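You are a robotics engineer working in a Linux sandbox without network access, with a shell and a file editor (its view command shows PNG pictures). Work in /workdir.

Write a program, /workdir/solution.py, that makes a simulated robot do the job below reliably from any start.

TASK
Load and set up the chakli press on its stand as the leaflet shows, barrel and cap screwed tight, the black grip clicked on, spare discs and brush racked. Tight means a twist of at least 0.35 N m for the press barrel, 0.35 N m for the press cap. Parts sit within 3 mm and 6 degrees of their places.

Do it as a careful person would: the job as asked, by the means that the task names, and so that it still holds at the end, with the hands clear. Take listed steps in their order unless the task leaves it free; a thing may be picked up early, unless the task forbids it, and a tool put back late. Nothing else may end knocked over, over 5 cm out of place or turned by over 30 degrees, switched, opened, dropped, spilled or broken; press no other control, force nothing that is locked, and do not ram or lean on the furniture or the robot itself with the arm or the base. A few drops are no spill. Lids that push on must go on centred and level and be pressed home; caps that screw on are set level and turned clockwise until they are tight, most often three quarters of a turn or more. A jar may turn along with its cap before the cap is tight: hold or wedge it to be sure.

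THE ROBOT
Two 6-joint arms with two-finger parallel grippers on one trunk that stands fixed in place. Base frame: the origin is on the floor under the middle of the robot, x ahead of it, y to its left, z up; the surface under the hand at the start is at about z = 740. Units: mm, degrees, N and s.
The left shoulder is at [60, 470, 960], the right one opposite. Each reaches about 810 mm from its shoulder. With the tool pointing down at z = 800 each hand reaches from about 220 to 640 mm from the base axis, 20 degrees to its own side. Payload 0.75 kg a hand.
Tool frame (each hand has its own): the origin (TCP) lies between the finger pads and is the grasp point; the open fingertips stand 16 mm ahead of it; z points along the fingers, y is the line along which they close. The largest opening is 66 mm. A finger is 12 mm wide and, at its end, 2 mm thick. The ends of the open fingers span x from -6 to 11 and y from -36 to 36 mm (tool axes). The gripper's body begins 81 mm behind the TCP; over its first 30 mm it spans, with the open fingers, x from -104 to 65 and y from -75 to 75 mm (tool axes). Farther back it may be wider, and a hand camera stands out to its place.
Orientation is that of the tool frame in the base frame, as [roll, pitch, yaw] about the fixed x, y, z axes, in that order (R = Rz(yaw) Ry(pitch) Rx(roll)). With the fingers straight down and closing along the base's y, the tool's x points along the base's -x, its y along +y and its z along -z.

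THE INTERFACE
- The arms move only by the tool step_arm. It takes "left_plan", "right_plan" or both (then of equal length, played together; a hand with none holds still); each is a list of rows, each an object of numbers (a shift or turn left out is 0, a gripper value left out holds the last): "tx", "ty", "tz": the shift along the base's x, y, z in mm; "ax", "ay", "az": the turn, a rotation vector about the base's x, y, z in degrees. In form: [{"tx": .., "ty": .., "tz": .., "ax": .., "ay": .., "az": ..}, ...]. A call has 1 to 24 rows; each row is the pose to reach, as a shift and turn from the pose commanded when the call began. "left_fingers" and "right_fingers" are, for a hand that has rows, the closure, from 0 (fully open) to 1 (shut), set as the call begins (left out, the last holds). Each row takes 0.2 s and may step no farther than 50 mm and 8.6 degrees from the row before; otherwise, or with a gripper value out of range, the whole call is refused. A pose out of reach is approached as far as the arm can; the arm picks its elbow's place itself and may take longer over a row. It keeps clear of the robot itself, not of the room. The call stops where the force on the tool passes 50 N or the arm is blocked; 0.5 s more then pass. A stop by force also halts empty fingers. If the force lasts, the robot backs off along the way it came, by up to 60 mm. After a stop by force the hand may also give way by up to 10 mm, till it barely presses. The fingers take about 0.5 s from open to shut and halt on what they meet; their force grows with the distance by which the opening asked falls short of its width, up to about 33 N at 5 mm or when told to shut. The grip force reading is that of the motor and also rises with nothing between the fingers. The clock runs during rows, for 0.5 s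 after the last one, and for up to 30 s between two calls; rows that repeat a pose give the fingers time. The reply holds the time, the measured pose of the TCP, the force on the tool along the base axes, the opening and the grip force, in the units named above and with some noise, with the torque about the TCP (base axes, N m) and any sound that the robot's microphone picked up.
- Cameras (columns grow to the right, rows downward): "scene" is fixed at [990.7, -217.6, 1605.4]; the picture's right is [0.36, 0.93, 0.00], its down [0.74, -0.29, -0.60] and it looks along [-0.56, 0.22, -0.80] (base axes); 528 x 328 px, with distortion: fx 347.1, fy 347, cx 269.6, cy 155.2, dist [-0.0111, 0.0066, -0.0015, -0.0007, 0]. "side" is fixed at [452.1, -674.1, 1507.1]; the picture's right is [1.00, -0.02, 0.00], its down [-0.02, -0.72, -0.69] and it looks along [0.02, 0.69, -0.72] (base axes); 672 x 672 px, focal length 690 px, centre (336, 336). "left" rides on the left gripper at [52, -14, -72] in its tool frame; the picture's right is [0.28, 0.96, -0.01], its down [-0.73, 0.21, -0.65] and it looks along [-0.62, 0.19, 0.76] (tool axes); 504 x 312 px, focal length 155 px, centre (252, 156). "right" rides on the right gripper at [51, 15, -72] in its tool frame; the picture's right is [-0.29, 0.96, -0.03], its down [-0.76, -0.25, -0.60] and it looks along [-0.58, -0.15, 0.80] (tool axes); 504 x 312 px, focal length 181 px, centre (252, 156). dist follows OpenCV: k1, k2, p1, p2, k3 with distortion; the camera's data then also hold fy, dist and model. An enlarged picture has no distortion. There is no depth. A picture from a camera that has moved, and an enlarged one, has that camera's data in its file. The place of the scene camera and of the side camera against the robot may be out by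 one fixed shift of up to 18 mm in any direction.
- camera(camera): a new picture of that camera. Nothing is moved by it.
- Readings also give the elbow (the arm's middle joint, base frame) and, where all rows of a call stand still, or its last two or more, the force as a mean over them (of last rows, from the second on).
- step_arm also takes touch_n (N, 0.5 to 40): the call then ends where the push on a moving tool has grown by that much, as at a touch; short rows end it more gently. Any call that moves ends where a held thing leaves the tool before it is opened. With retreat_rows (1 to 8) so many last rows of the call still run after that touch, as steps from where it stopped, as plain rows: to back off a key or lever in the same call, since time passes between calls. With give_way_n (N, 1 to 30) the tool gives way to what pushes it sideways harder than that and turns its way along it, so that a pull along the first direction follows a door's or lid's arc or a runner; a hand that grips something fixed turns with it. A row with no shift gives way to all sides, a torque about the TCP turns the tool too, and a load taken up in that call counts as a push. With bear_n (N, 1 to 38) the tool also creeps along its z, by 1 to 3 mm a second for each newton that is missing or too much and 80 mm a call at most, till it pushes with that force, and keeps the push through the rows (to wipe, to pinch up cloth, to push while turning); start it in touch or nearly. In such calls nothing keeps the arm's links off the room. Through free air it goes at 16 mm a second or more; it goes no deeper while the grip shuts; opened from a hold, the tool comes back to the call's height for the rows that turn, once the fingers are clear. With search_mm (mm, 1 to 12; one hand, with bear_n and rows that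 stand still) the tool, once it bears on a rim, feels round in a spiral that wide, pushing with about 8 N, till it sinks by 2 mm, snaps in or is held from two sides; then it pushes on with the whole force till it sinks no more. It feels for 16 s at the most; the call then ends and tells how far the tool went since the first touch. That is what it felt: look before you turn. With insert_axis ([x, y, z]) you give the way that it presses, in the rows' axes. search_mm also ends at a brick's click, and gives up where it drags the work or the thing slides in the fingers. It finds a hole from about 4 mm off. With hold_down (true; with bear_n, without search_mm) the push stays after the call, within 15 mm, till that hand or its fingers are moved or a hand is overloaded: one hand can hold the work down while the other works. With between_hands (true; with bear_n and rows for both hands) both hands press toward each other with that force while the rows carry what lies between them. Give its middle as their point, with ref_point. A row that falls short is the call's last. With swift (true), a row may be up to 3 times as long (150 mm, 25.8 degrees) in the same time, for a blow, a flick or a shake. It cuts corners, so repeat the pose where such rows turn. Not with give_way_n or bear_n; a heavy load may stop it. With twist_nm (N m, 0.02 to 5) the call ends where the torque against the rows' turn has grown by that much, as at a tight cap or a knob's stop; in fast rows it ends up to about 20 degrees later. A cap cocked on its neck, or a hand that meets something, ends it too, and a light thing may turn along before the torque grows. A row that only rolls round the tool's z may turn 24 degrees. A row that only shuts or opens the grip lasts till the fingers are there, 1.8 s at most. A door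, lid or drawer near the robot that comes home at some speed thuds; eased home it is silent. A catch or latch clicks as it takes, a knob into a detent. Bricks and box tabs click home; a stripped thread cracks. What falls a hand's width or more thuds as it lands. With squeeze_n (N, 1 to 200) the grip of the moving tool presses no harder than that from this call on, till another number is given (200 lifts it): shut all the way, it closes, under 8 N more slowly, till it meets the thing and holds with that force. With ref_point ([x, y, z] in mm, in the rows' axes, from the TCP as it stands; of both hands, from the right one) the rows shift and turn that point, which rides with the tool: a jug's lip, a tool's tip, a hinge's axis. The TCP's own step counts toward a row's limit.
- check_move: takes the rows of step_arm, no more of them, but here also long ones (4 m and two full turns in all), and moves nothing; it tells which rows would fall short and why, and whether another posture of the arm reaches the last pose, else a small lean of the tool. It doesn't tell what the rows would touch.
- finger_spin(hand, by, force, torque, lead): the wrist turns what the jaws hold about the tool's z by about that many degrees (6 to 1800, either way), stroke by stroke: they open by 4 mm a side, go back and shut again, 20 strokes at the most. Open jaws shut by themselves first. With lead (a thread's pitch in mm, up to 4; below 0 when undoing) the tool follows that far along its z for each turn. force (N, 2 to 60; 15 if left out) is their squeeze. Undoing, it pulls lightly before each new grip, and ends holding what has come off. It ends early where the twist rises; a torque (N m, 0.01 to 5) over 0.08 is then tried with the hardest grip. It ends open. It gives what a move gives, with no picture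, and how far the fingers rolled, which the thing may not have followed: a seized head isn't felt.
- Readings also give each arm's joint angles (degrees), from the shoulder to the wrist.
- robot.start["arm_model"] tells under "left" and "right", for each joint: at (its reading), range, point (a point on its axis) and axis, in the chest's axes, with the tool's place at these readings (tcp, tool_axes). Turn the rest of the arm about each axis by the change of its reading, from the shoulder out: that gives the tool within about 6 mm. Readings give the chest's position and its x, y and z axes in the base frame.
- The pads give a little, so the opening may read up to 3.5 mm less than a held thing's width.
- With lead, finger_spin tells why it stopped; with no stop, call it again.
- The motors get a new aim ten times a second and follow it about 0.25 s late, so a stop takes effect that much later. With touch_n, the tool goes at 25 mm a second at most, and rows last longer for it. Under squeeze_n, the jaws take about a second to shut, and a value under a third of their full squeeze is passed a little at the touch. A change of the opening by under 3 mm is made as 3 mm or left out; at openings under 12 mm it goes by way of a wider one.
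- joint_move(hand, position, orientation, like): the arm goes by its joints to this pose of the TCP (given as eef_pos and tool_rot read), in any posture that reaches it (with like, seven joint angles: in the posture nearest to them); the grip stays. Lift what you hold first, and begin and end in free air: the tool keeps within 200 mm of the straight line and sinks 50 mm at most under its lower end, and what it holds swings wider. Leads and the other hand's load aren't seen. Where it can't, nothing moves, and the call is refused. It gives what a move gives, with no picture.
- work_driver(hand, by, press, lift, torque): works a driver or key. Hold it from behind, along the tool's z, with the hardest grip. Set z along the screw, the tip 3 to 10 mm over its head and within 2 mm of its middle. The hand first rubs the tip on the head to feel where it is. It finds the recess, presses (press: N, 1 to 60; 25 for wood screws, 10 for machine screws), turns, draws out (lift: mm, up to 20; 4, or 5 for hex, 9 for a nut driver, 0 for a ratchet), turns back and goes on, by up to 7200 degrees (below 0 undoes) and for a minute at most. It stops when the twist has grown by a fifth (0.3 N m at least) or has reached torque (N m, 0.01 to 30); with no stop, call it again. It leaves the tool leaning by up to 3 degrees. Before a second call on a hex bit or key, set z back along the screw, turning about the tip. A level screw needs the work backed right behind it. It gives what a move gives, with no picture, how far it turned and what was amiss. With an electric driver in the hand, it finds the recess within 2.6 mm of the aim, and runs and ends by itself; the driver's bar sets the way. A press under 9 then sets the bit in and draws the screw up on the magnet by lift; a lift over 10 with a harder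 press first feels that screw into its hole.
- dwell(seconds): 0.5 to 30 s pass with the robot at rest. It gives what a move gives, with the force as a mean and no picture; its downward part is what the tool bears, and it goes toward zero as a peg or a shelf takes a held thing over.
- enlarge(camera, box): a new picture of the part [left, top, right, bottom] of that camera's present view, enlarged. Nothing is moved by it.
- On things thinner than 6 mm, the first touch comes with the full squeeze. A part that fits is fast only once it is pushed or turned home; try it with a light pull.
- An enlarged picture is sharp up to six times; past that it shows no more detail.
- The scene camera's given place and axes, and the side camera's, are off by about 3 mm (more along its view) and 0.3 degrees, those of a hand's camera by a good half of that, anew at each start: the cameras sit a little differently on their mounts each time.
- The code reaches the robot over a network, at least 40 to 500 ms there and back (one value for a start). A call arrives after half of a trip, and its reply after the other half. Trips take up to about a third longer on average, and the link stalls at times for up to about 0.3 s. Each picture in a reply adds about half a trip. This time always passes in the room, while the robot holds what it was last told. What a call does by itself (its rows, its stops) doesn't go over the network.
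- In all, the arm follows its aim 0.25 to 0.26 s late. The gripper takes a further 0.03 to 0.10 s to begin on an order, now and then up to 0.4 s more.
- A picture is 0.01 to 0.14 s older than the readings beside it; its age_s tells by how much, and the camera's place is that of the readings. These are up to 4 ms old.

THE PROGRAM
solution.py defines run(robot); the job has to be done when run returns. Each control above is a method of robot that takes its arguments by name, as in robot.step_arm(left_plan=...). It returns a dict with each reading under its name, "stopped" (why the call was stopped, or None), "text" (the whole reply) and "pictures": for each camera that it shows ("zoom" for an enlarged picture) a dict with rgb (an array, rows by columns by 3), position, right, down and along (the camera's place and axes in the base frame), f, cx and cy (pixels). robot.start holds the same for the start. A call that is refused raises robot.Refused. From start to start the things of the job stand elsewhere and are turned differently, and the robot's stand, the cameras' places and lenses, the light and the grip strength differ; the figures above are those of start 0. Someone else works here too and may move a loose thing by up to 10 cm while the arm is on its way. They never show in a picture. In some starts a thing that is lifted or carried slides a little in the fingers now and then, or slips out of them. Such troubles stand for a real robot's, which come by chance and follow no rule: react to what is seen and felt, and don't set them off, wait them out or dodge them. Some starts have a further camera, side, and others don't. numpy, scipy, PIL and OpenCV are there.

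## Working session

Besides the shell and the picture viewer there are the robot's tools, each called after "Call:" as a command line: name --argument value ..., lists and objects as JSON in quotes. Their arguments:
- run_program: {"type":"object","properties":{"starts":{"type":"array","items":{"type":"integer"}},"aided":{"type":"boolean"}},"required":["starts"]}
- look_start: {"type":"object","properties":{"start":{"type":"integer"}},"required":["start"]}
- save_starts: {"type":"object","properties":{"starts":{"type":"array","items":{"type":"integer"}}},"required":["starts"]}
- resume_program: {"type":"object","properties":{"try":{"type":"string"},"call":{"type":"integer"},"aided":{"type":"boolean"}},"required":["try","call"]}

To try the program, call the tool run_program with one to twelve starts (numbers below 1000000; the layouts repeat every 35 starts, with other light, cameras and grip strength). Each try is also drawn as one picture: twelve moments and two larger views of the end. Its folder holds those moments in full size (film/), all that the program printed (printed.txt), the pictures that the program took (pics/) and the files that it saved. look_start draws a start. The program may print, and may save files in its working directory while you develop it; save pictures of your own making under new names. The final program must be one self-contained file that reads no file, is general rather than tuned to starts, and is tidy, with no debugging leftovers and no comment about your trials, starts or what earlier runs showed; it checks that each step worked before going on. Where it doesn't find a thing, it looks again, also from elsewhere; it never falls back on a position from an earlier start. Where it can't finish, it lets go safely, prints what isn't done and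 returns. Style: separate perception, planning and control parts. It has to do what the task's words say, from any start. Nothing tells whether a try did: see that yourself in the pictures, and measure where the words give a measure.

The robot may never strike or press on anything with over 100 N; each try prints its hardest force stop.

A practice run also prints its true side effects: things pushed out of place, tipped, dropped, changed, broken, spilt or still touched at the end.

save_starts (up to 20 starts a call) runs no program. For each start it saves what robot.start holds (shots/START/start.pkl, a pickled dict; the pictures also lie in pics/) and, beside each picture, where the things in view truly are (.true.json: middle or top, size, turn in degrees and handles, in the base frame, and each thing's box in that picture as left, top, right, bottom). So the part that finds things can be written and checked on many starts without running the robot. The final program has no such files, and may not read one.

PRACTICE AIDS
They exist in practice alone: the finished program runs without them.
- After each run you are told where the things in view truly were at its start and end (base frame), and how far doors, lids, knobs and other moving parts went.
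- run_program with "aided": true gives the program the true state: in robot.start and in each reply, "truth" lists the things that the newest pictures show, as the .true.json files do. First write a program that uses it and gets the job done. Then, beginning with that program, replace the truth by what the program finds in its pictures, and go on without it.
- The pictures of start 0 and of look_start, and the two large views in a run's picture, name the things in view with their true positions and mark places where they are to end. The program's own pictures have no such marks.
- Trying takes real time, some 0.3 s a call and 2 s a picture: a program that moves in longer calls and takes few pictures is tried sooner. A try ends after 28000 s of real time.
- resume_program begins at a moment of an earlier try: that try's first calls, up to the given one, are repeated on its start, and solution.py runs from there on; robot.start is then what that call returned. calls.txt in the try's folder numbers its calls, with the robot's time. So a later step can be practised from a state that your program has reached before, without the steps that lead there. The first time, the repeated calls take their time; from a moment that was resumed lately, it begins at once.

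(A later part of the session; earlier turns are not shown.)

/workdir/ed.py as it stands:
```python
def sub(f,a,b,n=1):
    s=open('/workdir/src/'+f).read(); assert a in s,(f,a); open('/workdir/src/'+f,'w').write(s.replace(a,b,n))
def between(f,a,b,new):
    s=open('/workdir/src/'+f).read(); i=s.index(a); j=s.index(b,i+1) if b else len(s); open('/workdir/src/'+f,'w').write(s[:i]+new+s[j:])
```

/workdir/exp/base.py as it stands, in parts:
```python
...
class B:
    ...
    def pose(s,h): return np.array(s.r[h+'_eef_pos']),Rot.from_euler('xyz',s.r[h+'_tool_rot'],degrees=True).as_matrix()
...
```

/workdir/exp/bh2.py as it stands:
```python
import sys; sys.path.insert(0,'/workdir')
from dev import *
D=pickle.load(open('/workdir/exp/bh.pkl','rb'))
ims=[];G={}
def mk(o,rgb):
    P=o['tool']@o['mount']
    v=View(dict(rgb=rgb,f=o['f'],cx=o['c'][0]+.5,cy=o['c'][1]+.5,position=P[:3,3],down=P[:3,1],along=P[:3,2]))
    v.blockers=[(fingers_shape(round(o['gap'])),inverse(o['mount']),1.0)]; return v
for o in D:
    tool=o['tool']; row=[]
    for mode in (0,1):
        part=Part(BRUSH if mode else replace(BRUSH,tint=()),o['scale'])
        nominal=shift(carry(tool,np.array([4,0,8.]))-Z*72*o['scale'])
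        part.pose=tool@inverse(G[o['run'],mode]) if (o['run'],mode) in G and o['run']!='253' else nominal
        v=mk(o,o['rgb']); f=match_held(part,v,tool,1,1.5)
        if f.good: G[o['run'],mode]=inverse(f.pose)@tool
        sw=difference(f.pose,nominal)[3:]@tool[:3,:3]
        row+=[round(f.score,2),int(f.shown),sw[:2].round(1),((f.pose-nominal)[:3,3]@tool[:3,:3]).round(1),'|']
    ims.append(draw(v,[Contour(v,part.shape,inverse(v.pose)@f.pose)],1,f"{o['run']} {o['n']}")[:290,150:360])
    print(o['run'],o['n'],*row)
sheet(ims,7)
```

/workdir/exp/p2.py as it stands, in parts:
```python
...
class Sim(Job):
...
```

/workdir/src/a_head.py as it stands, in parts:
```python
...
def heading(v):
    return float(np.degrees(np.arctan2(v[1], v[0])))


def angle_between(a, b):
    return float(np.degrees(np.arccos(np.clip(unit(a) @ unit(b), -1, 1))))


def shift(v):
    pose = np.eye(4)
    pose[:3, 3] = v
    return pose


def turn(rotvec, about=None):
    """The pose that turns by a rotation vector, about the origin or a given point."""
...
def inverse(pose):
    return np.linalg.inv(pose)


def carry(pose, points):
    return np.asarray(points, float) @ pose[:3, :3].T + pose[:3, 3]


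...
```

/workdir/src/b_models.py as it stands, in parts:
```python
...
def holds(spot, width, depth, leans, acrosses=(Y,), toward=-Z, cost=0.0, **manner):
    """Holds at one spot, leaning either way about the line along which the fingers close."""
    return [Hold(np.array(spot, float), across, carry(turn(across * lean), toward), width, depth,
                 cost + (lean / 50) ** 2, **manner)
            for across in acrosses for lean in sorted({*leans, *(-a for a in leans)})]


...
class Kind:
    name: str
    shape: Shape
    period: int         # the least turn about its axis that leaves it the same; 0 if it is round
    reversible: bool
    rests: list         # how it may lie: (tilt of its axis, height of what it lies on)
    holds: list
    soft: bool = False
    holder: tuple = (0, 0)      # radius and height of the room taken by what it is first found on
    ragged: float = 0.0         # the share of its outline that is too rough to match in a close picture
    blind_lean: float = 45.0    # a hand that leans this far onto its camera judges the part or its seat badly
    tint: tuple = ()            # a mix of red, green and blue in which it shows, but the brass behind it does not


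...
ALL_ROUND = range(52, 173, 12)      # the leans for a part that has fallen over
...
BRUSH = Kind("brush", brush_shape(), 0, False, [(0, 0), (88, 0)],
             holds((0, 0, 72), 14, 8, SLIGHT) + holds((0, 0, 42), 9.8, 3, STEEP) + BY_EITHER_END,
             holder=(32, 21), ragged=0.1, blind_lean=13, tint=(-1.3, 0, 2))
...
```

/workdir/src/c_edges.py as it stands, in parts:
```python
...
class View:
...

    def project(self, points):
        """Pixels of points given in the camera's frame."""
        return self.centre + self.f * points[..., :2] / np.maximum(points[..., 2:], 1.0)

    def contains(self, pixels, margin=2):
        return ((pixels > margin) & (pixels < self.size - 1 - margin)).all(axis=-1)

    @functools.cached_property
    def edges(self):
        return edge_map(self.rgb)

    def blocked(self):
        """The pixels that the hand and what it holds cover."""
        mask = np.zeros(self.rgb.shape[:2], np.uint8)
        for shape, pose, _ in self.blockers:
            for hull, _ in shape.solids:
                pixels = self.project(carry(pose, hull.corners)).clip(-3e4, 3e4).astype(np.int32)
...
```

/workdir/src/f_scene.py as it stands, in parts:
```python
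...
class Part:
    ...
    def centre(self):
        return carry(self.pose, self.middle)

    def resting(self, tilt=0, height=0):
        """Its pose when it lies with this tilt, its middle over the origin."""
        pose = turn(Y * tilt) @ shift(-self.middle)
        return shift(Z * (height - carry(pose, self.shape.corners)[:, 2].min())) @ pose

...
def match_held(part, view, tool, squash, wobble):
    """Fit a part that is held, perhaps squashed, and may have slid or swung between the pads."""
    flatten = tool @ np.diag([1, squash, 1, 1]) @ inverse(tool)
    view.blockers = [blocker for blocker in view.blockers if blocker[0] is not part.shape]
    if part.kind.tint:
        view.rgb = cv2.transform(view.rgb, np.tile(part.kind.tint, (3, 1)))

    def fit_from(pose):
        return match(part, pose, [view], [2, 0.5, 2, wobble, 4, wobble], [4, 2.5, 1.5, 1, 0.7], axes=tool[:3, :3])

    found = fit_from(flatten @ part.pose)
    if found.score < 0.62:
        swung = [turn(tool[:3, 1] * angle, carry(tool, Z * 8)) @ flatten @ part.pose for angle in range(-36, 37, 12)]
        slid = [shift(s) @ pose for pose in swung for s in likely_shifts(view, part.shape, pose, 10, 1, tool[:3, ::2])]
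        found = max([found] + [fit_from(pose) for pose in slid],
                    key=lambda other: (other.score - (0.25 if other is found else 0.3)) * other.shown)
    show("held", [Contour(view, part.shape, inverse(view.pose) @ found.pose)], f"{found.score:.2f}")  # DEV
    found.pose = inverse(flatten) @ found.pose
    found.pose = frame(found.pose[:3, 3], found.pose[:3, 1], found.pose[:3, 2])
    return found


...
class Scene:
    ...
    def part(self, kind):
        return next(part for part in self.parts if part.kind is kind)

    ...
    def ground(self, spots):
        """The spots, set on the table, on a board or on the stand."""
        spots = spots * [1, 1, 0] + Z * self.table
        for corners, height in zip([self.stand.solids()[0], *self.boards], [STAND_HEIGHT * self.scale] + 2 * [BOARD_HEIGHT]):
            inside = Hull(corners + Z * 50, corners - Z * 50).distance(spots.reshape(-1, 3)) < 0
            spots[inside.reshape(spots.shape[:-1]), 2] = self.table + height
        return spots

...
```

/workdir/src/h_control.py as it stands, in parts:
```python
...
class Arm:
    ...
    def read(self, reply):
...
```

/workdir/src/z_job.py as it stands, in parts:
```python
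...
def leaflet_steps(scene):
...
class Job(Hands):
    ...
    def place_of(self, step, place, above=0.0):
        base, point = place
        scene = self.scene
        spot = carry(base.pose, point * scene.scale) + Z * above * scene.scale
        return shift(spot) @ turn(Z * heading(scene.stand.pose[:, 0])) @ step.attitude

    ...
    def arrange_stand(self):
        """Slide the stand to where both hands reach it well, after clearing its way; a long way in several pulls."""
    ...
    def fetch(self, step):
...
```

View /workdir/v/a.jpg

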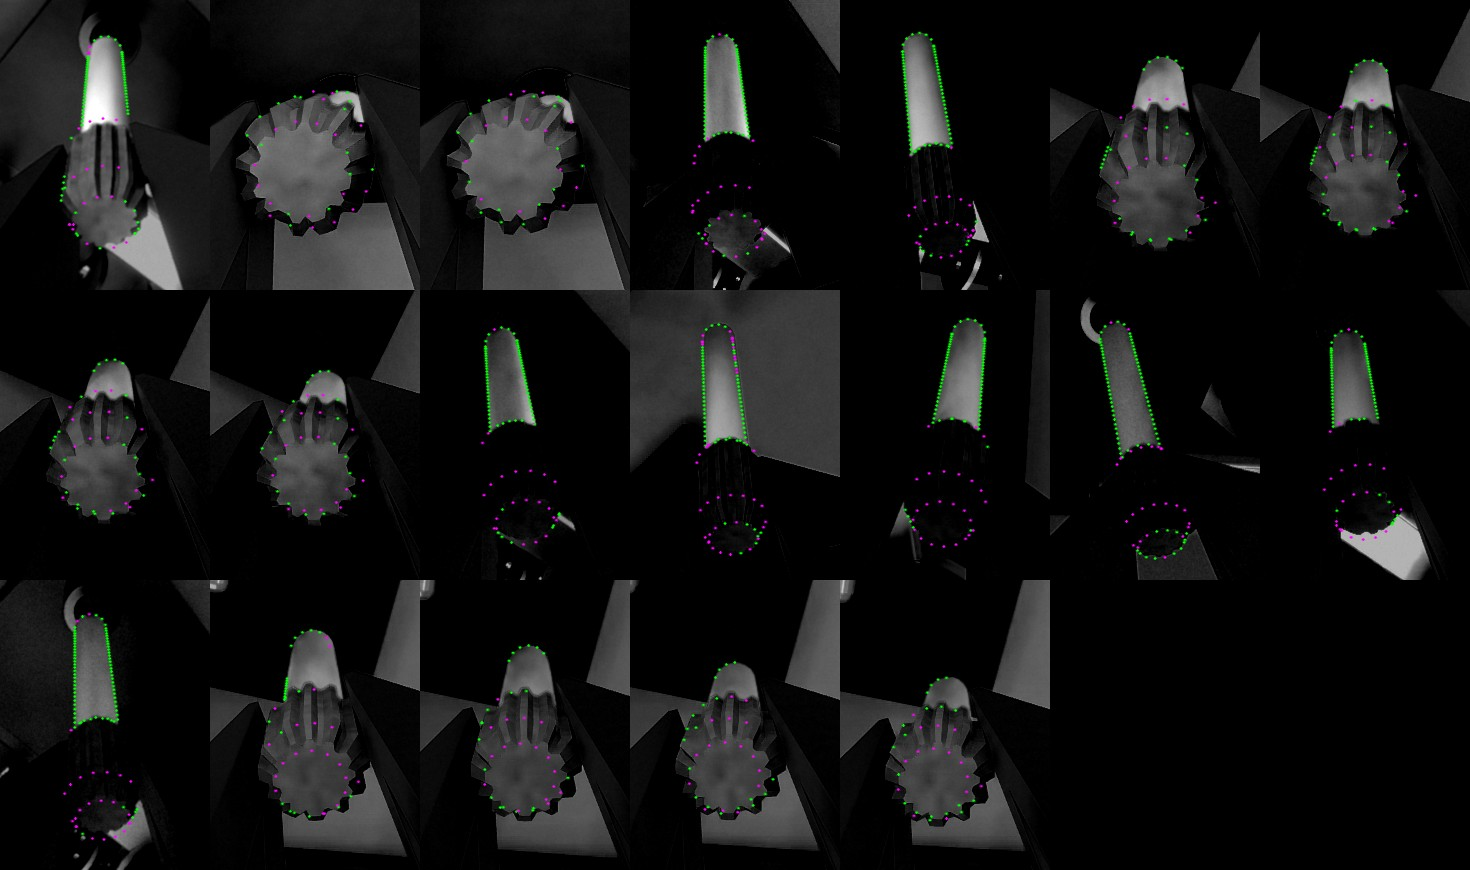

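```bash
cd /workdir; cat > e.py <<'E'
from ed import *
sub('b_models.py','a mix of red, green and blue in which it shows, but the brass behind it does not','a mix of red, green and blue in which its foot shows, but no brass behind that')
sub('f_scene.py','''        view.rgb = cv2.transform(view.rgb, np.tile(part.kind.tint, (3, 1)))
''','''        view.tint(part.kind.tint, part.pose[:3, 3], 14)
''')
sub('c_edges.py','''    @functools.cached_property
    def edges(self):''','''    def tint(self, mix, point, radius):
        """Show what lies within a radius (mm) of a point in one mix of its colours."""
        seen = carry(inverse(self.pose), point)
        away = np.linalg.norm(np.indices(self.size).T - self.project(seen), axis=-1, keepdims=True) * seen[2] / self.f
        share = np.clip(1 + (radius - away) / 10, 0, 1)
        self.rgb = np.ascontiguousarray(share * cv2.transform(self.rgb, np.tile(mix, (3, 1))) + (1 - share) * self.rgb, np.uint8)

    @functools.cached_property
    def edges(self):''')
sub('c_edges.py','''        self.rgb = np.ascontiguousarray(share * cv2.transform(self.rgb, np.tile(mix, (3, 1))) + (1 - share) * self.rgb, np.uint8)
''','''        mixed = cv2.transform(self.rgb, np.tile(mix, (3, 1)))
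        self.rgb = np.ascontiguousarray(share * mixed + (1 - share) * self.rgb, np.uint8)
''')
E
python e.py; python exp/bh2.py
```

```text
236 843 0.67 230 [ 0.3 -0.3] [-0.8 -0.2 -0.2] | 0.67 235 [ 0.4 -0.3] [-0.6 -0.2 -0.9] |
245 833 0.44 85 [-0.7  0.2] [0.4 0.5 0. ] | 0.45 85 [-0.8 -0.1] [-0.1  0.6 -0. ] |
245 839 0.45 85 [-0.5  0.4] [ 1.2  0.2 -0. ] | 0.46 85 [-0.6 -0.7] [-0.5  0.3 -0.7] |
246 800 0.72 250 [-0.1 -1.6] [0.3 0.4 0.1] | 0.71 250 [-0.1 -1.6] [0.4 0.4 0.2] |
247 902 0.73 262 [-1.4 -0.1] [-0.7  1.5  0.5] | 0.73 260 [-1.3 -0.3] [-0.8  1.5  0.5] |
250 847 0.49 117 [0.  1.9] [ 1.6  0.4 -0.1] | 0.59 122 [ 1.2 -0.4] [-0.2 -1.3 -4.9] |
250 852 0.53 115 [-0.1 -0.1] [-0.6  0.4 -1. ] | 0.6 120 [ 1.2 -2.7] [-3.3 -1.6 -5.2] |
250 856 0.43 122 [0.1 0.1] [ 0.2  0.5 -1.1] | 0.56 112 [ 1.5 -4.7] [-5.7 -2.  -5.9] |
250 860 0.36 115 [-0.3 -0.2] [-0.   0.6 -1.4] | 0.55 97 [ 1.7 -7.1] [-8.2 -2.2 -6.9] |
251 805 0.68 250 [-0.4 -0.7] [0.1 0.3 0.2] | 0.71 250 [-0.5 -0.8] [-0.1  0.4  0.3] |
253 827 0.73 262 [0.2 0.2] [ 0.6 -0.2  1.6] | 0.56 262 [0.1 0.2] [ 0.6 -0.2  1.8] |
253 847 0.72 247 [0.4 0.1] [ 2.1 -0.4 -0.8] | 0.74 250 [0.3 0.1] [ 1.9 -0.4 -0.5] |
254 813 0.68 267 [-0.2  1. ] [ 0.2 -0.1  0.8] | 0.68 262 [-0.  -0.2] [-0.1 -0.1 -0.9] |
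255 867 0.71 230 [ 0.5 -0.3] [ 0.2 -0.6  1.1] | 0.7 232 [ 0.6 -1.5] [-0.7 -0.8  0.3] |
256 855 0.68 250 [-0.2  0.3] [-0.8 -0.1  2.9] | 0.68 252 [ 0.2 -0.4] [-0.1 -0.1 -0.1] |
264 888 0.44 202 [-3.6  8. ] [ 0.6  2.9 -7.2] | 0.46 112 [-0.7 -0.2] [-9.   0.6  7.3] |
264 893 0.38 195 [-2.4  7.3] [-0.1  2.1 -6.1] | 0.43 95 [-0.5 -3.8] [-12.6   0.2   6.3] |
264 897 0.32 192 [-3.1 18.5] [  3.2   2.6 -10.4] | 0.42 85 [-0.3 -7.5] [-16.5   0.1   3.6] |
264 901 0.31 170 [-4.3  0. ] [ -8.7   3.9 -10.1] | 0.46 77 [ -0.6 -10.1] [-19.    0.7   1.6] |
```

View /workdir/v/a.jpg

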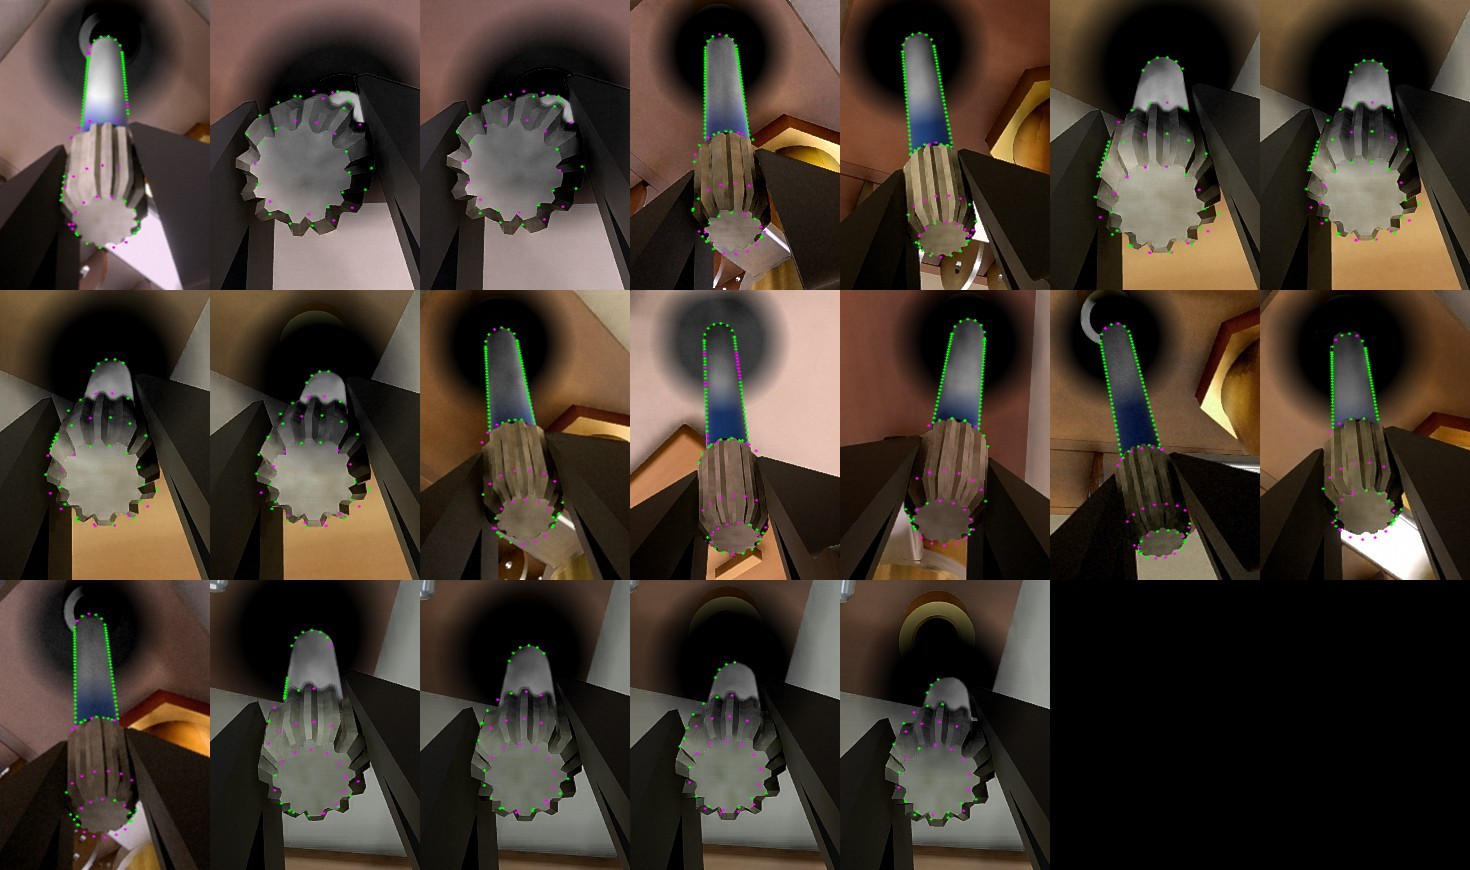

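```bash
cd /workdir; cat src/g_planning.py; ls -t exp | head -12; grep -l scene.pkl exp/*
```

```text
# ============================================================================ planning

TRUNK = rectangle(0, 195, -700, 700, 880)   # the top of the robot's trunk, with the room that the arms leave round it
ROLLS = (-133, 163)                         # the wrist's roll as a stroke of screwing ends and begins
COST = operator.attrgetter("cost")


def box_points(x0, x1, y0, y1, z0, z1, step=16):
    axes = [np.linspace(a, b, int((b - a) / step) + 2) for a, b in ((x0, x1), (y0, y1), (z0, z1))]
    points = np.stack(np.meshgrid(*axes), axis=-1).reshape(-1, 3)
    return points[((points == [x0, y0, z0]) | (points == [x1, y1, z1])).any(axis=1)]


@functools.lru_cache(maxsize=80)
def hand_points(gap, side):
    """Points all over a hand with its fingers and camera, in the tool's frame."""
    fingers = [(x, sign * (gap / 2 + y), TIP - back) for sign in (1, -1)
               for back in (0, 5, 10, 16, 23, 31, 40, 50, 60, 70, 85)
               for x in np.linspace(max(-0.6 - 0.36 * back, -26), 30 if back > 50 else 9 + 0.21 * back, 2 + back // 20)
               for y in (0.09 * back, min(1 + 0.44 * back, 29))]
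    return np.vstack([fingers, box_points(-39, 39, -79, 79, -108, -77), box_points(-108, -46, -26, 26, -150, -85),
                      box_points(34, 69, -11 * side - 20, -11 * side + 20, -95, -56),
                      box_points(-50, 50, -50, 50, -245, -108, 25)])


class Relief:
    """The height of all that stands on the table, on a grid, spread sideways by each of some margins."""

    CELL, CORNER, SIZE = 2.0, np.array([60.0, -800.0]), (440, 800)
    MARGINS = (2, 6, 16)

    def __init__(self, scene, *without, more=()):
        self.heights = np.full(self.SIZE, scene.table, np.float32)
        solids = [TRUNK, *scene.boards, *scene.holders, *more]
        solids += [solid for part in scene.known(*without) for solid in part.solids()]
        for corners in sorted(solids, key=lambda corners: corners[:, 2].max()):
            outline = cv2.convexHull(np.stack(self.cells(corners)[::-1], axis=1))
            cv2.fillConvexPoly(self.heights, outline, float(corners[:, 2].max()))
        self.spread = [cv2.dilate(self.heights, self.disk(margin)) for margin in self.MARGINS]
        if scene.boards:
            self.spread[1:] = np.maximum(self.spread[1:], self.leaflet(scene))

    def cells(self, points):
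        cells = ((points[..., :2] - self.CORNER) / self.CELL + 0.5).astype(np.int32)
        return cells[..., 0].clip(0, self.SIZE[0] - 1), cells[..., 1].clip(0, self.SIZE[1] - 1)

    def disk(self, radius):
        return cv2.getStructuringElement(cv2.MORPH_ELLIPSE, (2 * round(radius / self.CELL) + 1,) * 2)

    def leaflet(self, scene):
        """A slope that covers the leaflet, which leans back behind the boards."""
        x, y = np.indices(self.SIZE, np.float32) * self.CELL + self.CORNER[:, None, None]
        foot = np.mean([board[:, 0].max() for board in scene.boards]) + 20
        between = np.abs(y - np.vstack(scene.boards)[:, 1].mean()) < 280
        return scene.table + np.clip(x - foot, 0, 260) * between

    def overlap(self, points, margin):
        """How far each set of points has to rise to be clear of the relief with that margin (an index)."""
        return (self.spread[margin][self.cells(points)] - points[..., 2]).max(axis=-1)

    def crowding(self, points):
        """A cost for each set of points that comes near the relief; endless where it cuts in."""
        tight, near, wide = (self.overlap(points, margin) for margin in range(3))
        return np.where(tight > 0.5, np.inf, np.clip(near + 2, 0, 5) * 0.5 + np.clip(wide + 4, 0, 15) * 0.06)

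    def level_spots(self, spots, footprint):
        """Those spots round which the surface is bare and level, over a footprint and a little farther."""
        cells = self.cells(spots[:, None] + footprint)
        high, low = (spread(self.heights, self.disk(10))[cells] for spread in (cv2.dilate, cv2.erode))
        return spots[(high.max(axis=1) - low.min(axis=1) < 0.5) & (np.abs(high[:, 0] - spots[:, 2]) < 2.9)]


def opening(hold, scale):
    return min(WIDEST, hold.width * scale + (-16 if hold.inside else 12 if hold.flat else 20))


@dataclass
class Move:
    """One pick and place. `grasp` is the tool's pose in the part's frame; a `stopover` is a place on the way."""
    cost: float
    part: Part = None
    arm: object = None
    hold: Hold = None
    grasp: np.ndarray = None
    stopover: np.ndarray = None


class Planner:
    """Chooses arms, holds, stopovers and ways through the air."""

    def __init__(self, scene, arms):
        self.scene, self.arms = scene, arms
        self.misses = []    # poses of the tool at which a part was to be taken, in vain

    @staticmethod
    def tool_costs(arm, tools, gap, relief):
        """What it costs an arm to bring its tool down to each of these poses."""
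        chain = arm.chain
        above = chain.within_reach(shift(Z * 30) @ tools, 5)
        costs = (chain.strain(chain.solve(tools)) + chain.strain(chain.solve(above))) / 2
        costs += (np.degrees(np.arccos(np.clip(-tools[..., 2, 2], -1, 1))) / 45) ** 2
        costs += np.where(np.abs(tools[..., 2, 1]) > 0.52, np.inf, 0)
        able = np.isfinite(costs)
        if relief is not None and able.any():
            costs[able] += relief.crowding(carry_all(tools[able], hand_points(round(gap), arm.side)))
        return costs

    def hold_costs(self, part, pose, relief):
        """The costs of having a part at a pose, by arm, hold and symmetry of the part."""
        def costs(arm, hold):
            lever = length((pose[:3, :3] @ (hold.spot * part.scale - part.middle))[:2])
            tools = pose @ part.symmetries @ hold.tool(part.scale)
            misses = sum((np.abs(tools - miss) < [0.3, 0.3, 0.3, 12]).all(axis=(1, 2)) for miss in self.misses)
            return (self.tool_costs(arm, tools, opening(hold, part.scale), relief)
                    + hold.cost / 2 + (lever / 25) ** 4 + 1.5 * misses)

        return np.array([[costs(arm, hold) for hold in part.kind.holds] for arm in self.arms])

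    @staticmethod
    def blindness(part, pose):
        """A cost, by hold and symmetry, for a hand that leans too far onto its camera."""
        rises = np.array([(pose @ part.symmetries @ hold.tool(part.scale))[:, 2, 0] for hold in part.kind.holds])
        return np.clip(-rises / np.sin(np.radians(part.kind.blind_lean)), 0, 1.4) ** 8

    def best_move(self, part, picks, places, stopover=None):
        costs = picks + places.min(axis=-1, keepdims=True)
        arm, hold, symmetry = np.unravel_index(costs.argmin(), costs.shape)
        hold = part.kind.holds[hold]
        return Move(costs.min(), part, self.arms[arm], hold, part.symmetries[symmetry] @ hold.tool(part.scale), stopover)

    def move(self, part, goal):
        """The next move that brings a part to a pose: straight there, to a stopover, or that of a part in its way."""
        relief = Relief(self.scene, part)
        picks, places = (self.hold_costs(part, pose, relief) for pose in (part.pose, goal))
        if not np.isfinite(picks.min()):
            picks = self.hold_costs(part, shift(Z * 3) @ part.pose, relief)     # it may have been seen too low
        if not np.isfinite(picks.min()):
            return self.unblocking(part)
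        places += self.blindness(part, goal)

        def by_way_of(stopover, obstacles):
            move = self.best_move(part, picks, self.hold_costs(part, shift(Z * 3) @ stopover, obstacles), stopover)
            if np.isfinite(move.cost):
                may_roll = part.kind is not DISC and stopover[2, 2] < 0.7
                move.cost += self.best_move(part, self.hold_costs(part, stopover, obstacles), places).cost + 3 + 2 * may_roll
            return move

        best = self.best_move(part, picks, places)
        if best.cost > 6:
            for hope in sorted((by_way_of(stopover, None) for stopover in self.stopovers(part, relief)), key=COST):
                if hope.cost < best.cost - 1:
                    best = min(best, by_way_of(hope.stopover, relief), key=COST)
        return best

    def unblocking(self, part):
        """The move that takes away a loose part which keeps the hands from another."""
        loose = [other for other in self.scene.neighbours(part, self.scene.stand) if not other.mounted]
        loose.sort(key=lambda other: length(other.centre - part.centre))
        for count, other in enumerate(loose, 1):
            if np.isfinite(self.hold_costs(part, part.pose, Relief(self.scene, part, *loose[:count])).min()):
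                return self.clearing(other, [polygon(130, self.scene.table + 2, centre=part.centre), *other.solids()])
        return Move(np.inf, part)

    def clearing(self, part, taken):
        """The move that takes a part to a free place, where some more solids count as taken."""
        picks = self.hold_costs(part, part.pose, Relief(self.scene, part))
        later = Relief(self.scene, part, more=taken)
        return min([Move(np.inf, part)] + [self.best_move(part, picks, self.hold_costs(part, stopover, later), stopover)
                                           for stopover in self.stopovers(part, later)], key=COST)

    def shifting(self, part, way):
        """The move that takes a part so as to shift it without turning it."""
        relief = Relief(self.scene, part)
        costs = sum(self.hold_costs(part, pose, relief) for pose in (part.pose, shift(way) @ part.pose))
        return self.best_move(part, costs, np.zeros(1))

    def stroke(self, part, holds):
        """The move that takes a part on its thread so as to turn it far, and by how many degrees it can."""
        options = [(Move(np.inf, part), 0)]
        for arm in self.arms:
            for hold in holds:
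                grasps = part.symmetries[::-1] @ hold.tool(part.scale)
                postures = arm.chain.solve(part.pose @ grasps)
                able = np.isfinite(arm.chain.strain(postures)) & (ROLLS[0] < postures[:, 5]) & (postures[:, 5] < ROLLS[1])
                angles = [10 * (np.roll(able, -i).argmin() - 1) for i in range(len(able))]
                cost = length(part.centre - arm.chain.shoulder) + 5 * angle_between(hold.toward, -Z) - max(angles)
                if max(angles) > 30:
                    options.append((Move(cost, part, arm, hold, grasps[np.argmax(angles)]), max(angles)))
        return min(options, key=lambda option: option[0].cost)

    def easiest(self, part, holds):
        """The move that takes a part on the press by one of some holds, with the least strain for the arm."""
        return min((Move(hold.cost + arm.chain.strain(arm.chain.solve(part.pose @ grasp)), part, arm, hold, grasp)
                    for arm in self.arms for hold in holds for grasp in part.symmetries @ hold.tool(part.scale)
                    if (part.pose @ grasp)[2, 2] < 0), key=COST)

    def best_alike(self, arm, goal, relief=None):
        """Of the turns that leave a held part the same, the one that suits the hand best at a goal."""
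        tools = goal @ arm.load.symmetries @ arm.grasp
        gap, relief = opening(arm.hold, arm.load.scale), relief or Relief(self.scene, arm.load)
        costs = np.min([self.tool_costs(arm, shift(Z * up) @ tools, gap, relief) + up for up in (0, 4)], axis=0)
        costs += np.abs(arm.chain.solve(tools) - arm.q).max(axis=-1) / 300
        return arm.load.symmetries[costs.argmin()] if np.isfinite(costs.min()) else None

    def free_places(self, part, rests, relief):
        """For each pose of rest, places on the table and the boards that have room for a part, the handiest first."""
        scene = self.scene
        spots = scene.ground(grid(250, 580, -420, 420, 12)).reshape(-1, 3)
        spots = spots[spots[:, 2] < scene.table + BOARD_HEIGHT + 1]
        spots = spots[np.argsort(np.abs(spots[:, 1]) + 0.5 * spots[:, 0])]
        for rest in rests:
            outline = carry(rest, part.shape.corners) * [1, 1, 0]
            outline = outline[ConvexHull(outline[:, :2]).vertices]
            footprint = np.vstack([outline, outline / 2, (outline + np.roll(outline, 1, axis=0)) / 2])
            inland = carry(inverse(scene.edge), spots[:, None] + outline)[..., 0].min(axis=1) > 35
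            chosen = []
            for spot in relief.level_spots(spots[inland], footprint):
                if len(chosen) < 12 and all(length(spot - other) > 55 for other in chosen):
                    chosen.append(spot)
                    yield shift(spot) @ rest

    def stopovers(self, part, relief):
        """Free places where a part can be stood, or laid again if it lies: for a spare disc, the empty slots."""
        scene = self.scene
        if part.kind is DISC:
            seats = [scene.stand.pose @ disc_seat(slot, scene.scale) for slot in SLOTS]
            return [seat for seat in seats
                    if all(length(other.centre - carry(seat, part.middle)) > 10 for other in scene.known())]
        upright = (part.pose @ part.symmetries)[:, 2, 2].max() > 0.7
        tilts = {tilt for tilt, _ in part.kind.rests if not (tilt and upright)}
        return list(self.free_places(part, [rest for tilt in tilts for rest in part.ways_to_lie(tilt, step=45)], relief))

    def resting_place(self, arm):
        """A free place for a held part, in the pose of rest that the hand can give it with the least tilting."""
        part = arm.load
        relief = Relief(self.scene, part)
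        now = angle_between(part.pose[:3, 2], Z)
        for tilt in [*sorted({tilt for tilt, _ in part.kind.rests}, key=lambda tilt: abs(tilt - now)), now, now + 25]:
            places = self.free_places(part, [turn(Z * yaw) @ part.resting(tilt) for yaw in range(0, 360, 30)], relief)
            for place in sorted(places, key=lambda place: length(place[:3, 3] - arm.pose[:3, 3])):
                if self.best_alike(arm, place, relief) is not None:
                    return place
        return None

    def brace(self, rod, crown):
        """For the click: an arm and its pose to pinch the rod from the side, the other and its pose on the crown."""
        relief = Relief(self.scene, *(self.scene.part(kind) for kind in (PLUNGER, CAP, GRIP)))
        pitches, ways = np.meshgrid([10, 15, 20, 26], np.arange(0, 360, 6))
        pinches = np.array([shift(rod + Z * (3 - 0.2 * (pitch - 10))) @ turn(Z * way) @ turn(X * 180)
                            @ turn(Y * (90 - pitch)) @ shift([0.55, 0, 7 - TIP])
                            for pitch, way in zip(pitches.flat, ways.flat)])
        presses = np.array([shift(crown) @ turn(Z * way) @ turn(X * lean) @ DOWN @ shift([-4.25, 0, -TIP])
                            for way in ways[:, 0] for lean in range(-30, 31, 6)])
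        options = []
        for holder, presser in (self.arms, self.arms[::-1]):
            holding = sum(self.tool_costs(holder, pinches @ shift(-Z * back), WIDEST, relief) for back in (0, 60))
            pinch = pinches[(holding := holding + pitches.ravel() / 4).argmin()]
            pressing = self.tool_costs(presser, presses, 0, relief) + 8 * np.abs(presses[:, 2, 1])
            pressing += (2 * presses[:, :2, 0] + 6 * presses[:, :2, 2]) @ pinch[:2, 2]
            options.append((holding.min() + pressing.min(), holder, pinch, presser, presses[pressing.argmin()]))
        return min(options, key=lambda option: option[0])

    def shown(self, arm, tool, part, shape):
        """How many samples of a part's edges a hand's camera sees from a pose of the tool."""
        lens = arm.seat(copy.copy(arm.lens), tool)
        back = inverse(lens.pose)
        others = [(other.shape, back @ other.pose, 0.3) for other in self.scene.neighbours(part, arm.load)]
        return len(Contour(lens, shape, back @ part.pose, others))

    def vantages(self, arm, part, afresh):
        """The cost of seeing a part closely from two sides, and the poses for it: `afresh`, far from the present one."""
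        ways = np.arange(0, 360, 20)
        distances, leans = np.array([(175, 14), (215, 14), (270, 14), (190, 26), (190, 2), (230, -6)]).T
        poses = np.array([[shift(part.centre) @ turn(Z * way) @ turn(-Y * lean) @ DOWN
                           @ shift(-arm.mount[:3, 3] - SIGHT * far) for far, lean in zip(distances, leans)] for way in ways])
        relief, sparse = Relief(self.scene), part.shape.thinned(100)
        costs = sum(self.tool_costs(arm, shift(-Z * lower) @ poses, arm.gap, relief) for lower in (0, 20))
        costs += distances / 25 + np.abs(leans - 14) / 5
        costs += np.abs(arm.chain.solve(poses) - arm.q).max(axis=-1) / (-40 if afresh else 150)
        able = np.isfinite(costs)
        costs[able] += [max(0, 22 - self.shown(arm, tool, part, sparse)) for tool in poses[able]]
        poses, costs = poses[np.arange(len(ways)), costs.argmin(axis=1)], costs.min(axis=1).clip(0, 100)
        pairs = np.add.outer(costs * 1.01, costs) + np.maximum(120 - np.abs(wrap(np.subtract.outer(ways, ways))), 0) / 8
        return pairs.min(), [poses[i] for i in np.unravel_index(pairs.argmin(), pairs.shape) if costs[i] < 100]

    def lookout(self, arm, parts):
        """A pose near its own from which a hand sees enough of some parts, past what it holds."""
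        def cost(tool):
            lack = sum(max(0.0, 1 - self.shown(arm, tool, part, part.shape) / (100 if part.kind is STAND else 50))
                       for part in parts)
            away = length((tool - here)[:3, 3])
            return lack + away / 400 + (arm.chain.strain(arm.chain.solve(tool)) / 40 if away else 0)

        here = arm.pose
        others = np.array([shift(aside) @ here for aside in np.r_[polygon(40, 15, 8), polygon(75, 25, 8)]])
        others[:, 2, 3] += np.maximum(self.lifts(arm, others), 0)
        return min([here, *others], key=cost)

    def stand_cost(self, pose):
        """How badly the stand stands for the work: one hand must come straight over the press, the other near it."""
        def distances(point):
            return [length((carry(pose, point * self.scene.scale) - arm.chain.shoulder)[:2]) for arm in self.arms]
        near, far = sorted(distances(POCKET))
        cost = (max(near - 525, 0) / 12) ** 2 + (max(far - 570, 0) / 35) ** 2
        for part, slot in zip(self.scene.parts, SLOTS):
            cost += (max(distances(slot)[int(part.centre[1] * self.arms[0].side < 0)] - 570, 0) / 80) ** 2
            cost += (max(TRUNK[:, 0].max() + 95 - carry(pose, slot * self.scene.scale)[0], 0) / 6) ** 2
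        return cost

    def stand_shift(self):
        """The best shift of the stand along the table, and the loose parts that have to make way for it."""
        scene = self.scene
        loose = [part for part in scene.known(scene.stand) if not part.mounted]
        x, y = STAND_HALF * scene.scale
        rim = carry(scene.stand.pose, box_points(-x, x, -y, y, 0, 0, 10))
        relief = Relief(scene, *scene.known())
        room = cv2.distanceTransform((relief.heights < scene.table + 1).astype(np.uint8), cv2.DIST_L2, 5) * relief.CELL
        options = [(self.stand_cost(scene.stand.pose) - 2, np.zeros(3), [])]
        for move in grid(-260, 20, -140, 140, 10).reshape(-1, 3):
            way = rim + np.linspace(0, 1, 12)[:, None, None] * move
            gaps = room[relief.cells(way)].min(axis=1)
            if gaps.min() < min(gaps[0] - 1, 10) or carry(inverse(scene.edge), way[-1])[:, 0].min() < 12:
                continue
            swept = Hull(way[0] + Z * 200, way[-1] + Z * 200, way[0] - Z * 50, way[-1] - Z * 50)
            blockers = [part for part in loose if swept.distance(np.vstack(part.solids())).min() < 5]
            cost = self.stand_cost(shift(move) @ scene.stand.pose) + length(move) / 70 + 4 * len(blockers)
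            options.append((cost + 12 / (gaps[-1] + 1), move, blockers))
        _, move, blockers = min(options, key=lambda option: option[0])
        later = Relief(scene, *scene.known(), more=self.room_for_press(move))
        return move, blockers + [part for part in loose
                                 if self.hold_costs(part, part.pose, later).min() > 9 > self.hold_costs(part, part.pose, relief).min()]

    def room_for_press(self, move):
        """What the stand sweeps in a shift, and what stands on it there in the end."""
        stand, (x, y, _) = self.scene.stand, POCKET
        solids = [rectangle(-72, 72, 22, 70, 32), polygon(31, 160, 12, centre=POCKET),
                  rectangle(x - 62, x + 62, y - 9, y + 9, 78)]
        top = stand.solids()[0]
        return [np.r_[top, top + move], *(carry(stand.pose, solid * stand.scale) + move for solid in solids)]

    def lifts(self, arm, tools):
        """How far a hand and its load have to rise from each of these poses to pass well clear of everything."""
        points = hand_points(round(arm.gap), arm.side)
        if arm.load:
            points = np.r_[points, carry(inverse(arm.grasp), arm.load.shape.thinned(150).creases[:, :3])]
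        return Relief(self.scene, arm.load).overlap(carry_all(tools, points), 2) + (24 if arm.load else 14)

    def route(self, arm, goal):
        """Postures that lead an arm up as far as needed, and those that lead it across by the joints and down to a pose."""
        chain = arm.chain
        ends = np.array([arm.q, chain.solve(goal)])
        postures = np.linspace(*ends, int(np.abs(np.diff(ends, axis=0) / [1.5, 2, 2, 4, 3, 6]).max()) + 2)
        poses = chain.pose(postures)
        lifts = self.lifts(arm, poses)
        if not arm.load:
            from_ends = np.linalg.norm(poses[:, None, :2, 3] - poses[[0, -1], :2, 3], axis=-1).min(axis=1)
            lifts = np.maximum(lifts, self.scene.table + np.minimum(60 + 2 * from_ends, 135) - poses[:, 2, 3])
        apart = np.abs(np.subtract.outer(*[np.arange(len(lifts))] * 2))
        poses[:, 2, 3] += np.maximum((lifts - 6 * np.maximum(apart - 2, 0)).max(axis=1), 0)
        lifted = chain.solve(chain.within_reach(poses, 22))
        lifted = np.clip(postures + wrap(lifted - postures), chain.low + 3, chain.high - 3)
        return straight(chain, arm.pose, poses[0]), np.vstack([lifted, straight(chain, poses[-1], goal)])


def disc_seat(slot, scale):
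    return shift((slot + Z * 9) * scale) @ turn(Y * 90) @ shift(-Z * 1.2 * scale)


DOWN = turn(Y * 180)
SIGHT = turn(-Y * 13)[:3, 2]    # in the tool's frame, the middle of the hand camera's free view


def viewpoint(arm, point, distance, yaw=0.0, lean=0.0, bank=0.0):
    """A pose of the tool from which its camera sees a point; it leans outward as far as the arm's reach asks."""
    outward = turn(Z * heading(point - arm.chain.shoulder)) @ turn(X * bank)
    poses = np.array([shift(point) @ outward @ turn(-Y * (lean + more)) @ turn(Z * yaw) @ DOWN
                      @ shift(-arm.mount[:3, 3] - SIGHT * distance) for more in range(-15, 70, 3)])
    costs = arm.chain.strain(arm.chain.solve(poses)) + np.abs(np.arange(-15, 70, 3)) / 6
    return poses[costs.argmin()] if np.isfinite(costs.min()) else None


def parking(arm):
    outward = turn(Z * 20 * arm.side)
    return shift(arm.chain.shoulder + carry(outward, [300, 0, 40])) @ outward @ DOWN


def backed_off(arm, tool, distance):
    """A pose of the tool drawn back from another, between straight up and straight back."""
    return arm.chain.within_reach(shift(unit(0.5 * Z - tool[:3, 2]) * distance) @ tool, 24)
bh2.py
bh.pkl
bh.py
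sl.py
hg.py
sf.py
sp.py
sy.py
sj.py
p4.py
cf.py
jf.py
exp/p2.py
```

```bash
cd /workdir; cat exp/p2.py; cat exp/p4.py
```

```text
"""offline whole-plan costs from logged scenes"""
import sys; sys.path.insert(0,'/workdir')
from dev import *
import dev
exec(open('src/z_job.py').read())
def load(rn):
    f=f'runs/{rn}/scene.pkl'
    if not os.path.exists(f):
        N={}
        for n,k,r in readlog(rn):
            if n=='start': N['start']=r
            if n=='note' and k in('cal','scene'): N[k]=r
            if 'scene' in N: break
        pickle.dump(N,open(f,'wb'))
    N=pickle.load(open(f,'rb')); rb=Stub(); rb.start=N['start']; A=[Arm(rb,h) for h in('left','right')]
    stand,scale,c=N['cal']; sc=Scene(stand,scale); sc.boards,sc.edge,poses=N['scene']
    for p,q in zip(sc.parts,poses): p.pose=q
    if SEED:
        rng=np.random.default_rng([SEED,int(rn.split('start')[1])])
        mid=np.vstack(sc.boards).mean(0); F=sc.edge@shift(carry(inverse(sc.edge),mid)*[0,1,0])
        G=shift([rng.uniform(205,320),rng.uniform(-100,100),F[2,3]])@turn(Z*rng.uniform(-7,7)); M=G@inverse(F)
        for p in [sc.stand,*sc.parts]: p.pose=M@p.pose
        sc.boards=[carry(M,b) for b in sc.boards]; sc.edge=M@sc.edge
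        if rng.random()<.3: sc.stand.pose=sc.stand.pose@turn(Z*180)
        b=sc.part(BARREL); b.pose=turn(Z*rng.choice([-60,0,60]),b.centre)@b.pose
    sc.note_holders()
    for a in A: a.offsets,a.mount=c[a.name]; a.measured=a.chain.solve(parking(a))-a.offsets
    return sc,A
class Sim(Job):
    def __init__(s,rn): s.scene,s.arms=load(rn); s.planner=Planner(s.scene,s.arms); s.active=None; s.out=[]; s.rng=np.random.default_rng(SEED)
    def get_bearings(s): pass
    def drag_stand(s,arm,move):
        arm.load=None
        sc=s.scene; a=s.planner.stand_cost(sc.stand.pose); g=shift(move)@sc.stand.pose if move.shape==(3,) else move
        d=difference(g,sc.stand.pose)
        sc.move_stand(nudged(g,s.rng.normal(0,1,6)*[3,3,0,0,0,1.5]*(SEED>0))); s.out.append(f'drag({d[0]:.0f},{d[1]:.0f},{d[5]:.0f}){a:.0f}>{s.planner.stand_cost(sc.stand.pose):.0f}')
    def take(s,move):
        if not np.isfinite(move.cost): raise Stuck('x')
        part=move.part; a=move.arm; a.load,a.hold,a.grasp=part,move.hold,move.grasp; s.out.append(f'{"d" if part.kind is DISC else part.name[:3]}{a.name[0].upper()}{move.cost:.0f}'); return True
    def put_aside(s,arm,place): arm.load.pose=place; arm.load=None; s.out[-1]+='~'
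    def mount(s,step):
        s.step=step; a=s.fetch(step); a.load=None; p=step.part; p.pose=s.place_of(step,step.seat); p.mounted=True
        v=min(s.planner.vantages(a,p,False)[0] for a in s.arms)
        if v>32: s.out.append(f'(v{v:.0f})')
    def screw(s,part,t):
        m,a=s.planner.stroke(part,t.holds); s.out.append(f'scr{a if np.isfinite(m.cost) else m.cost}')
    def screw_barrel(s,step): pass
    def check_plunger(s,step): pass
    def retighten_barrel(s,step): pass
    def screw_cap(s,step): s.screw(step.part,CAP_HOME)
    def click_grip(s,step):
        grip,cap=step.part,s.scene.part(CAP)
        s.out.append('brace%.0f'%s.planner.brace(carry(cap.pose,Z*CAP_HEIGHT*cap.scale)+Z*3,carry(grip.pose,Z*GRIP_HEIGHT*grip.scale))[0])
SKIP_DISCS=False; SEED=int(os.environ.get('SEED',0))
def say(*a): pass
if __name__=='__main__':
  for rn in sys.argv[1:]:
    if ':' in rn: SEED=int(rn.split(':')[0]); rn=[l for l in open('exp/layouts').read().split() if l.endswith('start'+rn.split(':')[1])][0]
    rn=os.path.basename(rn); j=Sim(rn); t=time.time()
    try: j.work()
    except Stuck as e:
        st=j.step; p=st.part; g=j.place_of(st,st.seat,st.drop); R=Relief(j.scene,p)
        f=lambda pose,r:np.minimum(j.planner.hold_costs(p,pose,r).min(axis=(1,2)),99).astype(int)
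        j.out.append(f'STUCK {p.name} {p.centre[:2].astype(int)} pick{f(p.pose,None)}{f(p.pose,R)} to {g[:2,3].astype(int)} y{heading(j.scene.stand.pose[:,0]):.0f} {f(g,None)}{f(g,R)} stops{len(j.planner.stopovers(p,R))}'.replace('[ ','[').replace('  ',' '))
    import re
    if os.environ.get('BAD') and not re.search(r'STUCK|inf',' '.join(j.out)): continue
    print(SEED,rn[9:],*[o for o in j.out if os.environ.get('ALL') or not re.fullmatch(r'[a-z]+[LR][0-5]|scr2[789]0|brace[0-9]',o)],f'{time.time()-t:.0f}s',flush=True)
"""offline: a brush that has toppled in every direction"""
import sys; sys.path.insert(0,'/workdir')
__name__='x'
exec(open('/workdir/exp/p2.py').read())
for rn in sys.argv[1:]:
    rn=os.path.basename(rn); j=Sim(rn); j.steps=leaflet_steps(j.scene); j.arrange_stand(); sc=j.scene
    for st in j.steps[:-1]: st.part.pose=j.place_of(st,st.seat); st.part.mounted=True
    st=j.steps[-1]; p=st.part; home=p.pose; out=[]
    take=j.take
    def t(m):
        r=take(m); j.out[-1]+=f'@{m.hold.spot[2]:.0f}/{angle_between(m.hold.toward,-Z):.0f}'+('' if m.stopover is None else f'^{angle_between(m.stopover[:3,2],Z):.0f}'); return r
    j.take=t
    for yaw in [None,*range(0,360,45)]:
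        if yaw is not None: p.pose=shift(sc.ground((home[:3,3]+turn(Z*yaw)[:3,0]*30)[None])[0])@turn(Z*yaw)@p.resting(88)
        j.out=[]
        try: a=j.fetch(st); a.load=None; r='>'.join(o[3:] for o in j.out)
        except (Stuck,Mishap) as e: r='X'+'>'.join(j.out)
        out.append(r)
    print(rn,*out)
```

```bash
cd /workdir; cat > exp/p5.py <<'E'
"""offline: a brush that has toppled beside the socket"""
import sys; sys.path.insert(0,'/workdir')
__name__='x'
exec(open('/workdir/exp/p2.py').read())
if os.environ.get('MORE'): BRUSH.holds+=holds((0,0,10),9.8,3,ALL_ROUND[6:9],cost=4)+holds((0,0,30),9.8,3,(100,112,124,136),cost=4)
for rn in sys.argv[1:]:
    rn=os.path.basename(rn); j=Sim(rn); j.steps=leaflet_steps(j.scene); j.arrange_stand(); sc=j.scene
    for st in j.steps[:-1]: st.part.pose=j.place_of(st,st.seat); st.part.mounted=True
    st=j.steps[-1]; p=st.part; home=j.place_of(st,st.seat); out=[]
    take=j.take
    def t(m):
        r=take(m); j.out[-1]+=f'@{m.hold.spot[2]:.0f}/{angle_between(m.hold.toward,-Z):.0f}'; return r
    j.take=t
    for yaw in range(0,360,30):
        y=yaw+heading(home[:,0])
        p.pose=shift(sc.ground((home[:3,3]+turn(Z*y)[:3,0]*54)[None])[0])@turn(Z*y)@p.resting(88)
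        if p.centre[2]<home[2,3]: p.pose=shift(turn(Z*y)[:3,0]*25)@p.pose
        j.out=[]
        try: a=j.fetch(st); a.load=None; r=j.out[0][3:]+'+'*(len(j.out)-1)
        except (Stuck,Mishap) as e: r='X'+'>'.join(j.out[:2])
        out.append(r)
    print(rn[9:],round(heading(home[:,0])),*out)
E
(python exp/p5.py runs/059_start25[0134] > v/o1.txt & MORE=1 python exp/p5.py runs/059_start25[0134] > v/o2.txt; wait); cat v/o1.txt v/o2.txt
```

```text
250 -5 X X L22@72/76~+ L13@42/50~+ X X X R14@72/52 R13@42/70~+ R23@10/76~+ R24@10/64~+ R26@10/88~+
251 175 L26@10/88~+ X X R16@42/70~+ X X X L17@72/76~+ L5@42/50 L6@42/50 L15@42/80~+ X
253 97 L23@10/76~+ L16@72/76 L13@72/64 L7@42/50 X L29@10/112~+ X X X L14@42/90~+ L10@42/70~+ L23@10/76~+
254 -87 R27@10/64~+ R28@10/64~+ X R9@42/60 X X X X X X X R16@42/80~+
250 -5 R22@30/100~+ X L22@72/76~+ L13@42/50~+ X X X R14@72/52 R13@42/70~+ R23@10/76~+ R24@10/64~+ R21@30/100~+
251 175 L22@30/112~+ L22@30/100~+ X R16@42/70~+ X X X L17@72/76~+ L5@42/50 L6@42/50 L15@42/80~+ X
253 97 L23@10/76~+ L16@72/76 L13@72/64 L7@42/50 X L31@10/124~+ X X L20@30/100~+ L14@42/90~+ L10@42/70~+ L23@10/76~+
254 -87 R27@10/64~+ R28@10/64~+ X R9@42/60 X X X X X X X R16@42/80~+
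```

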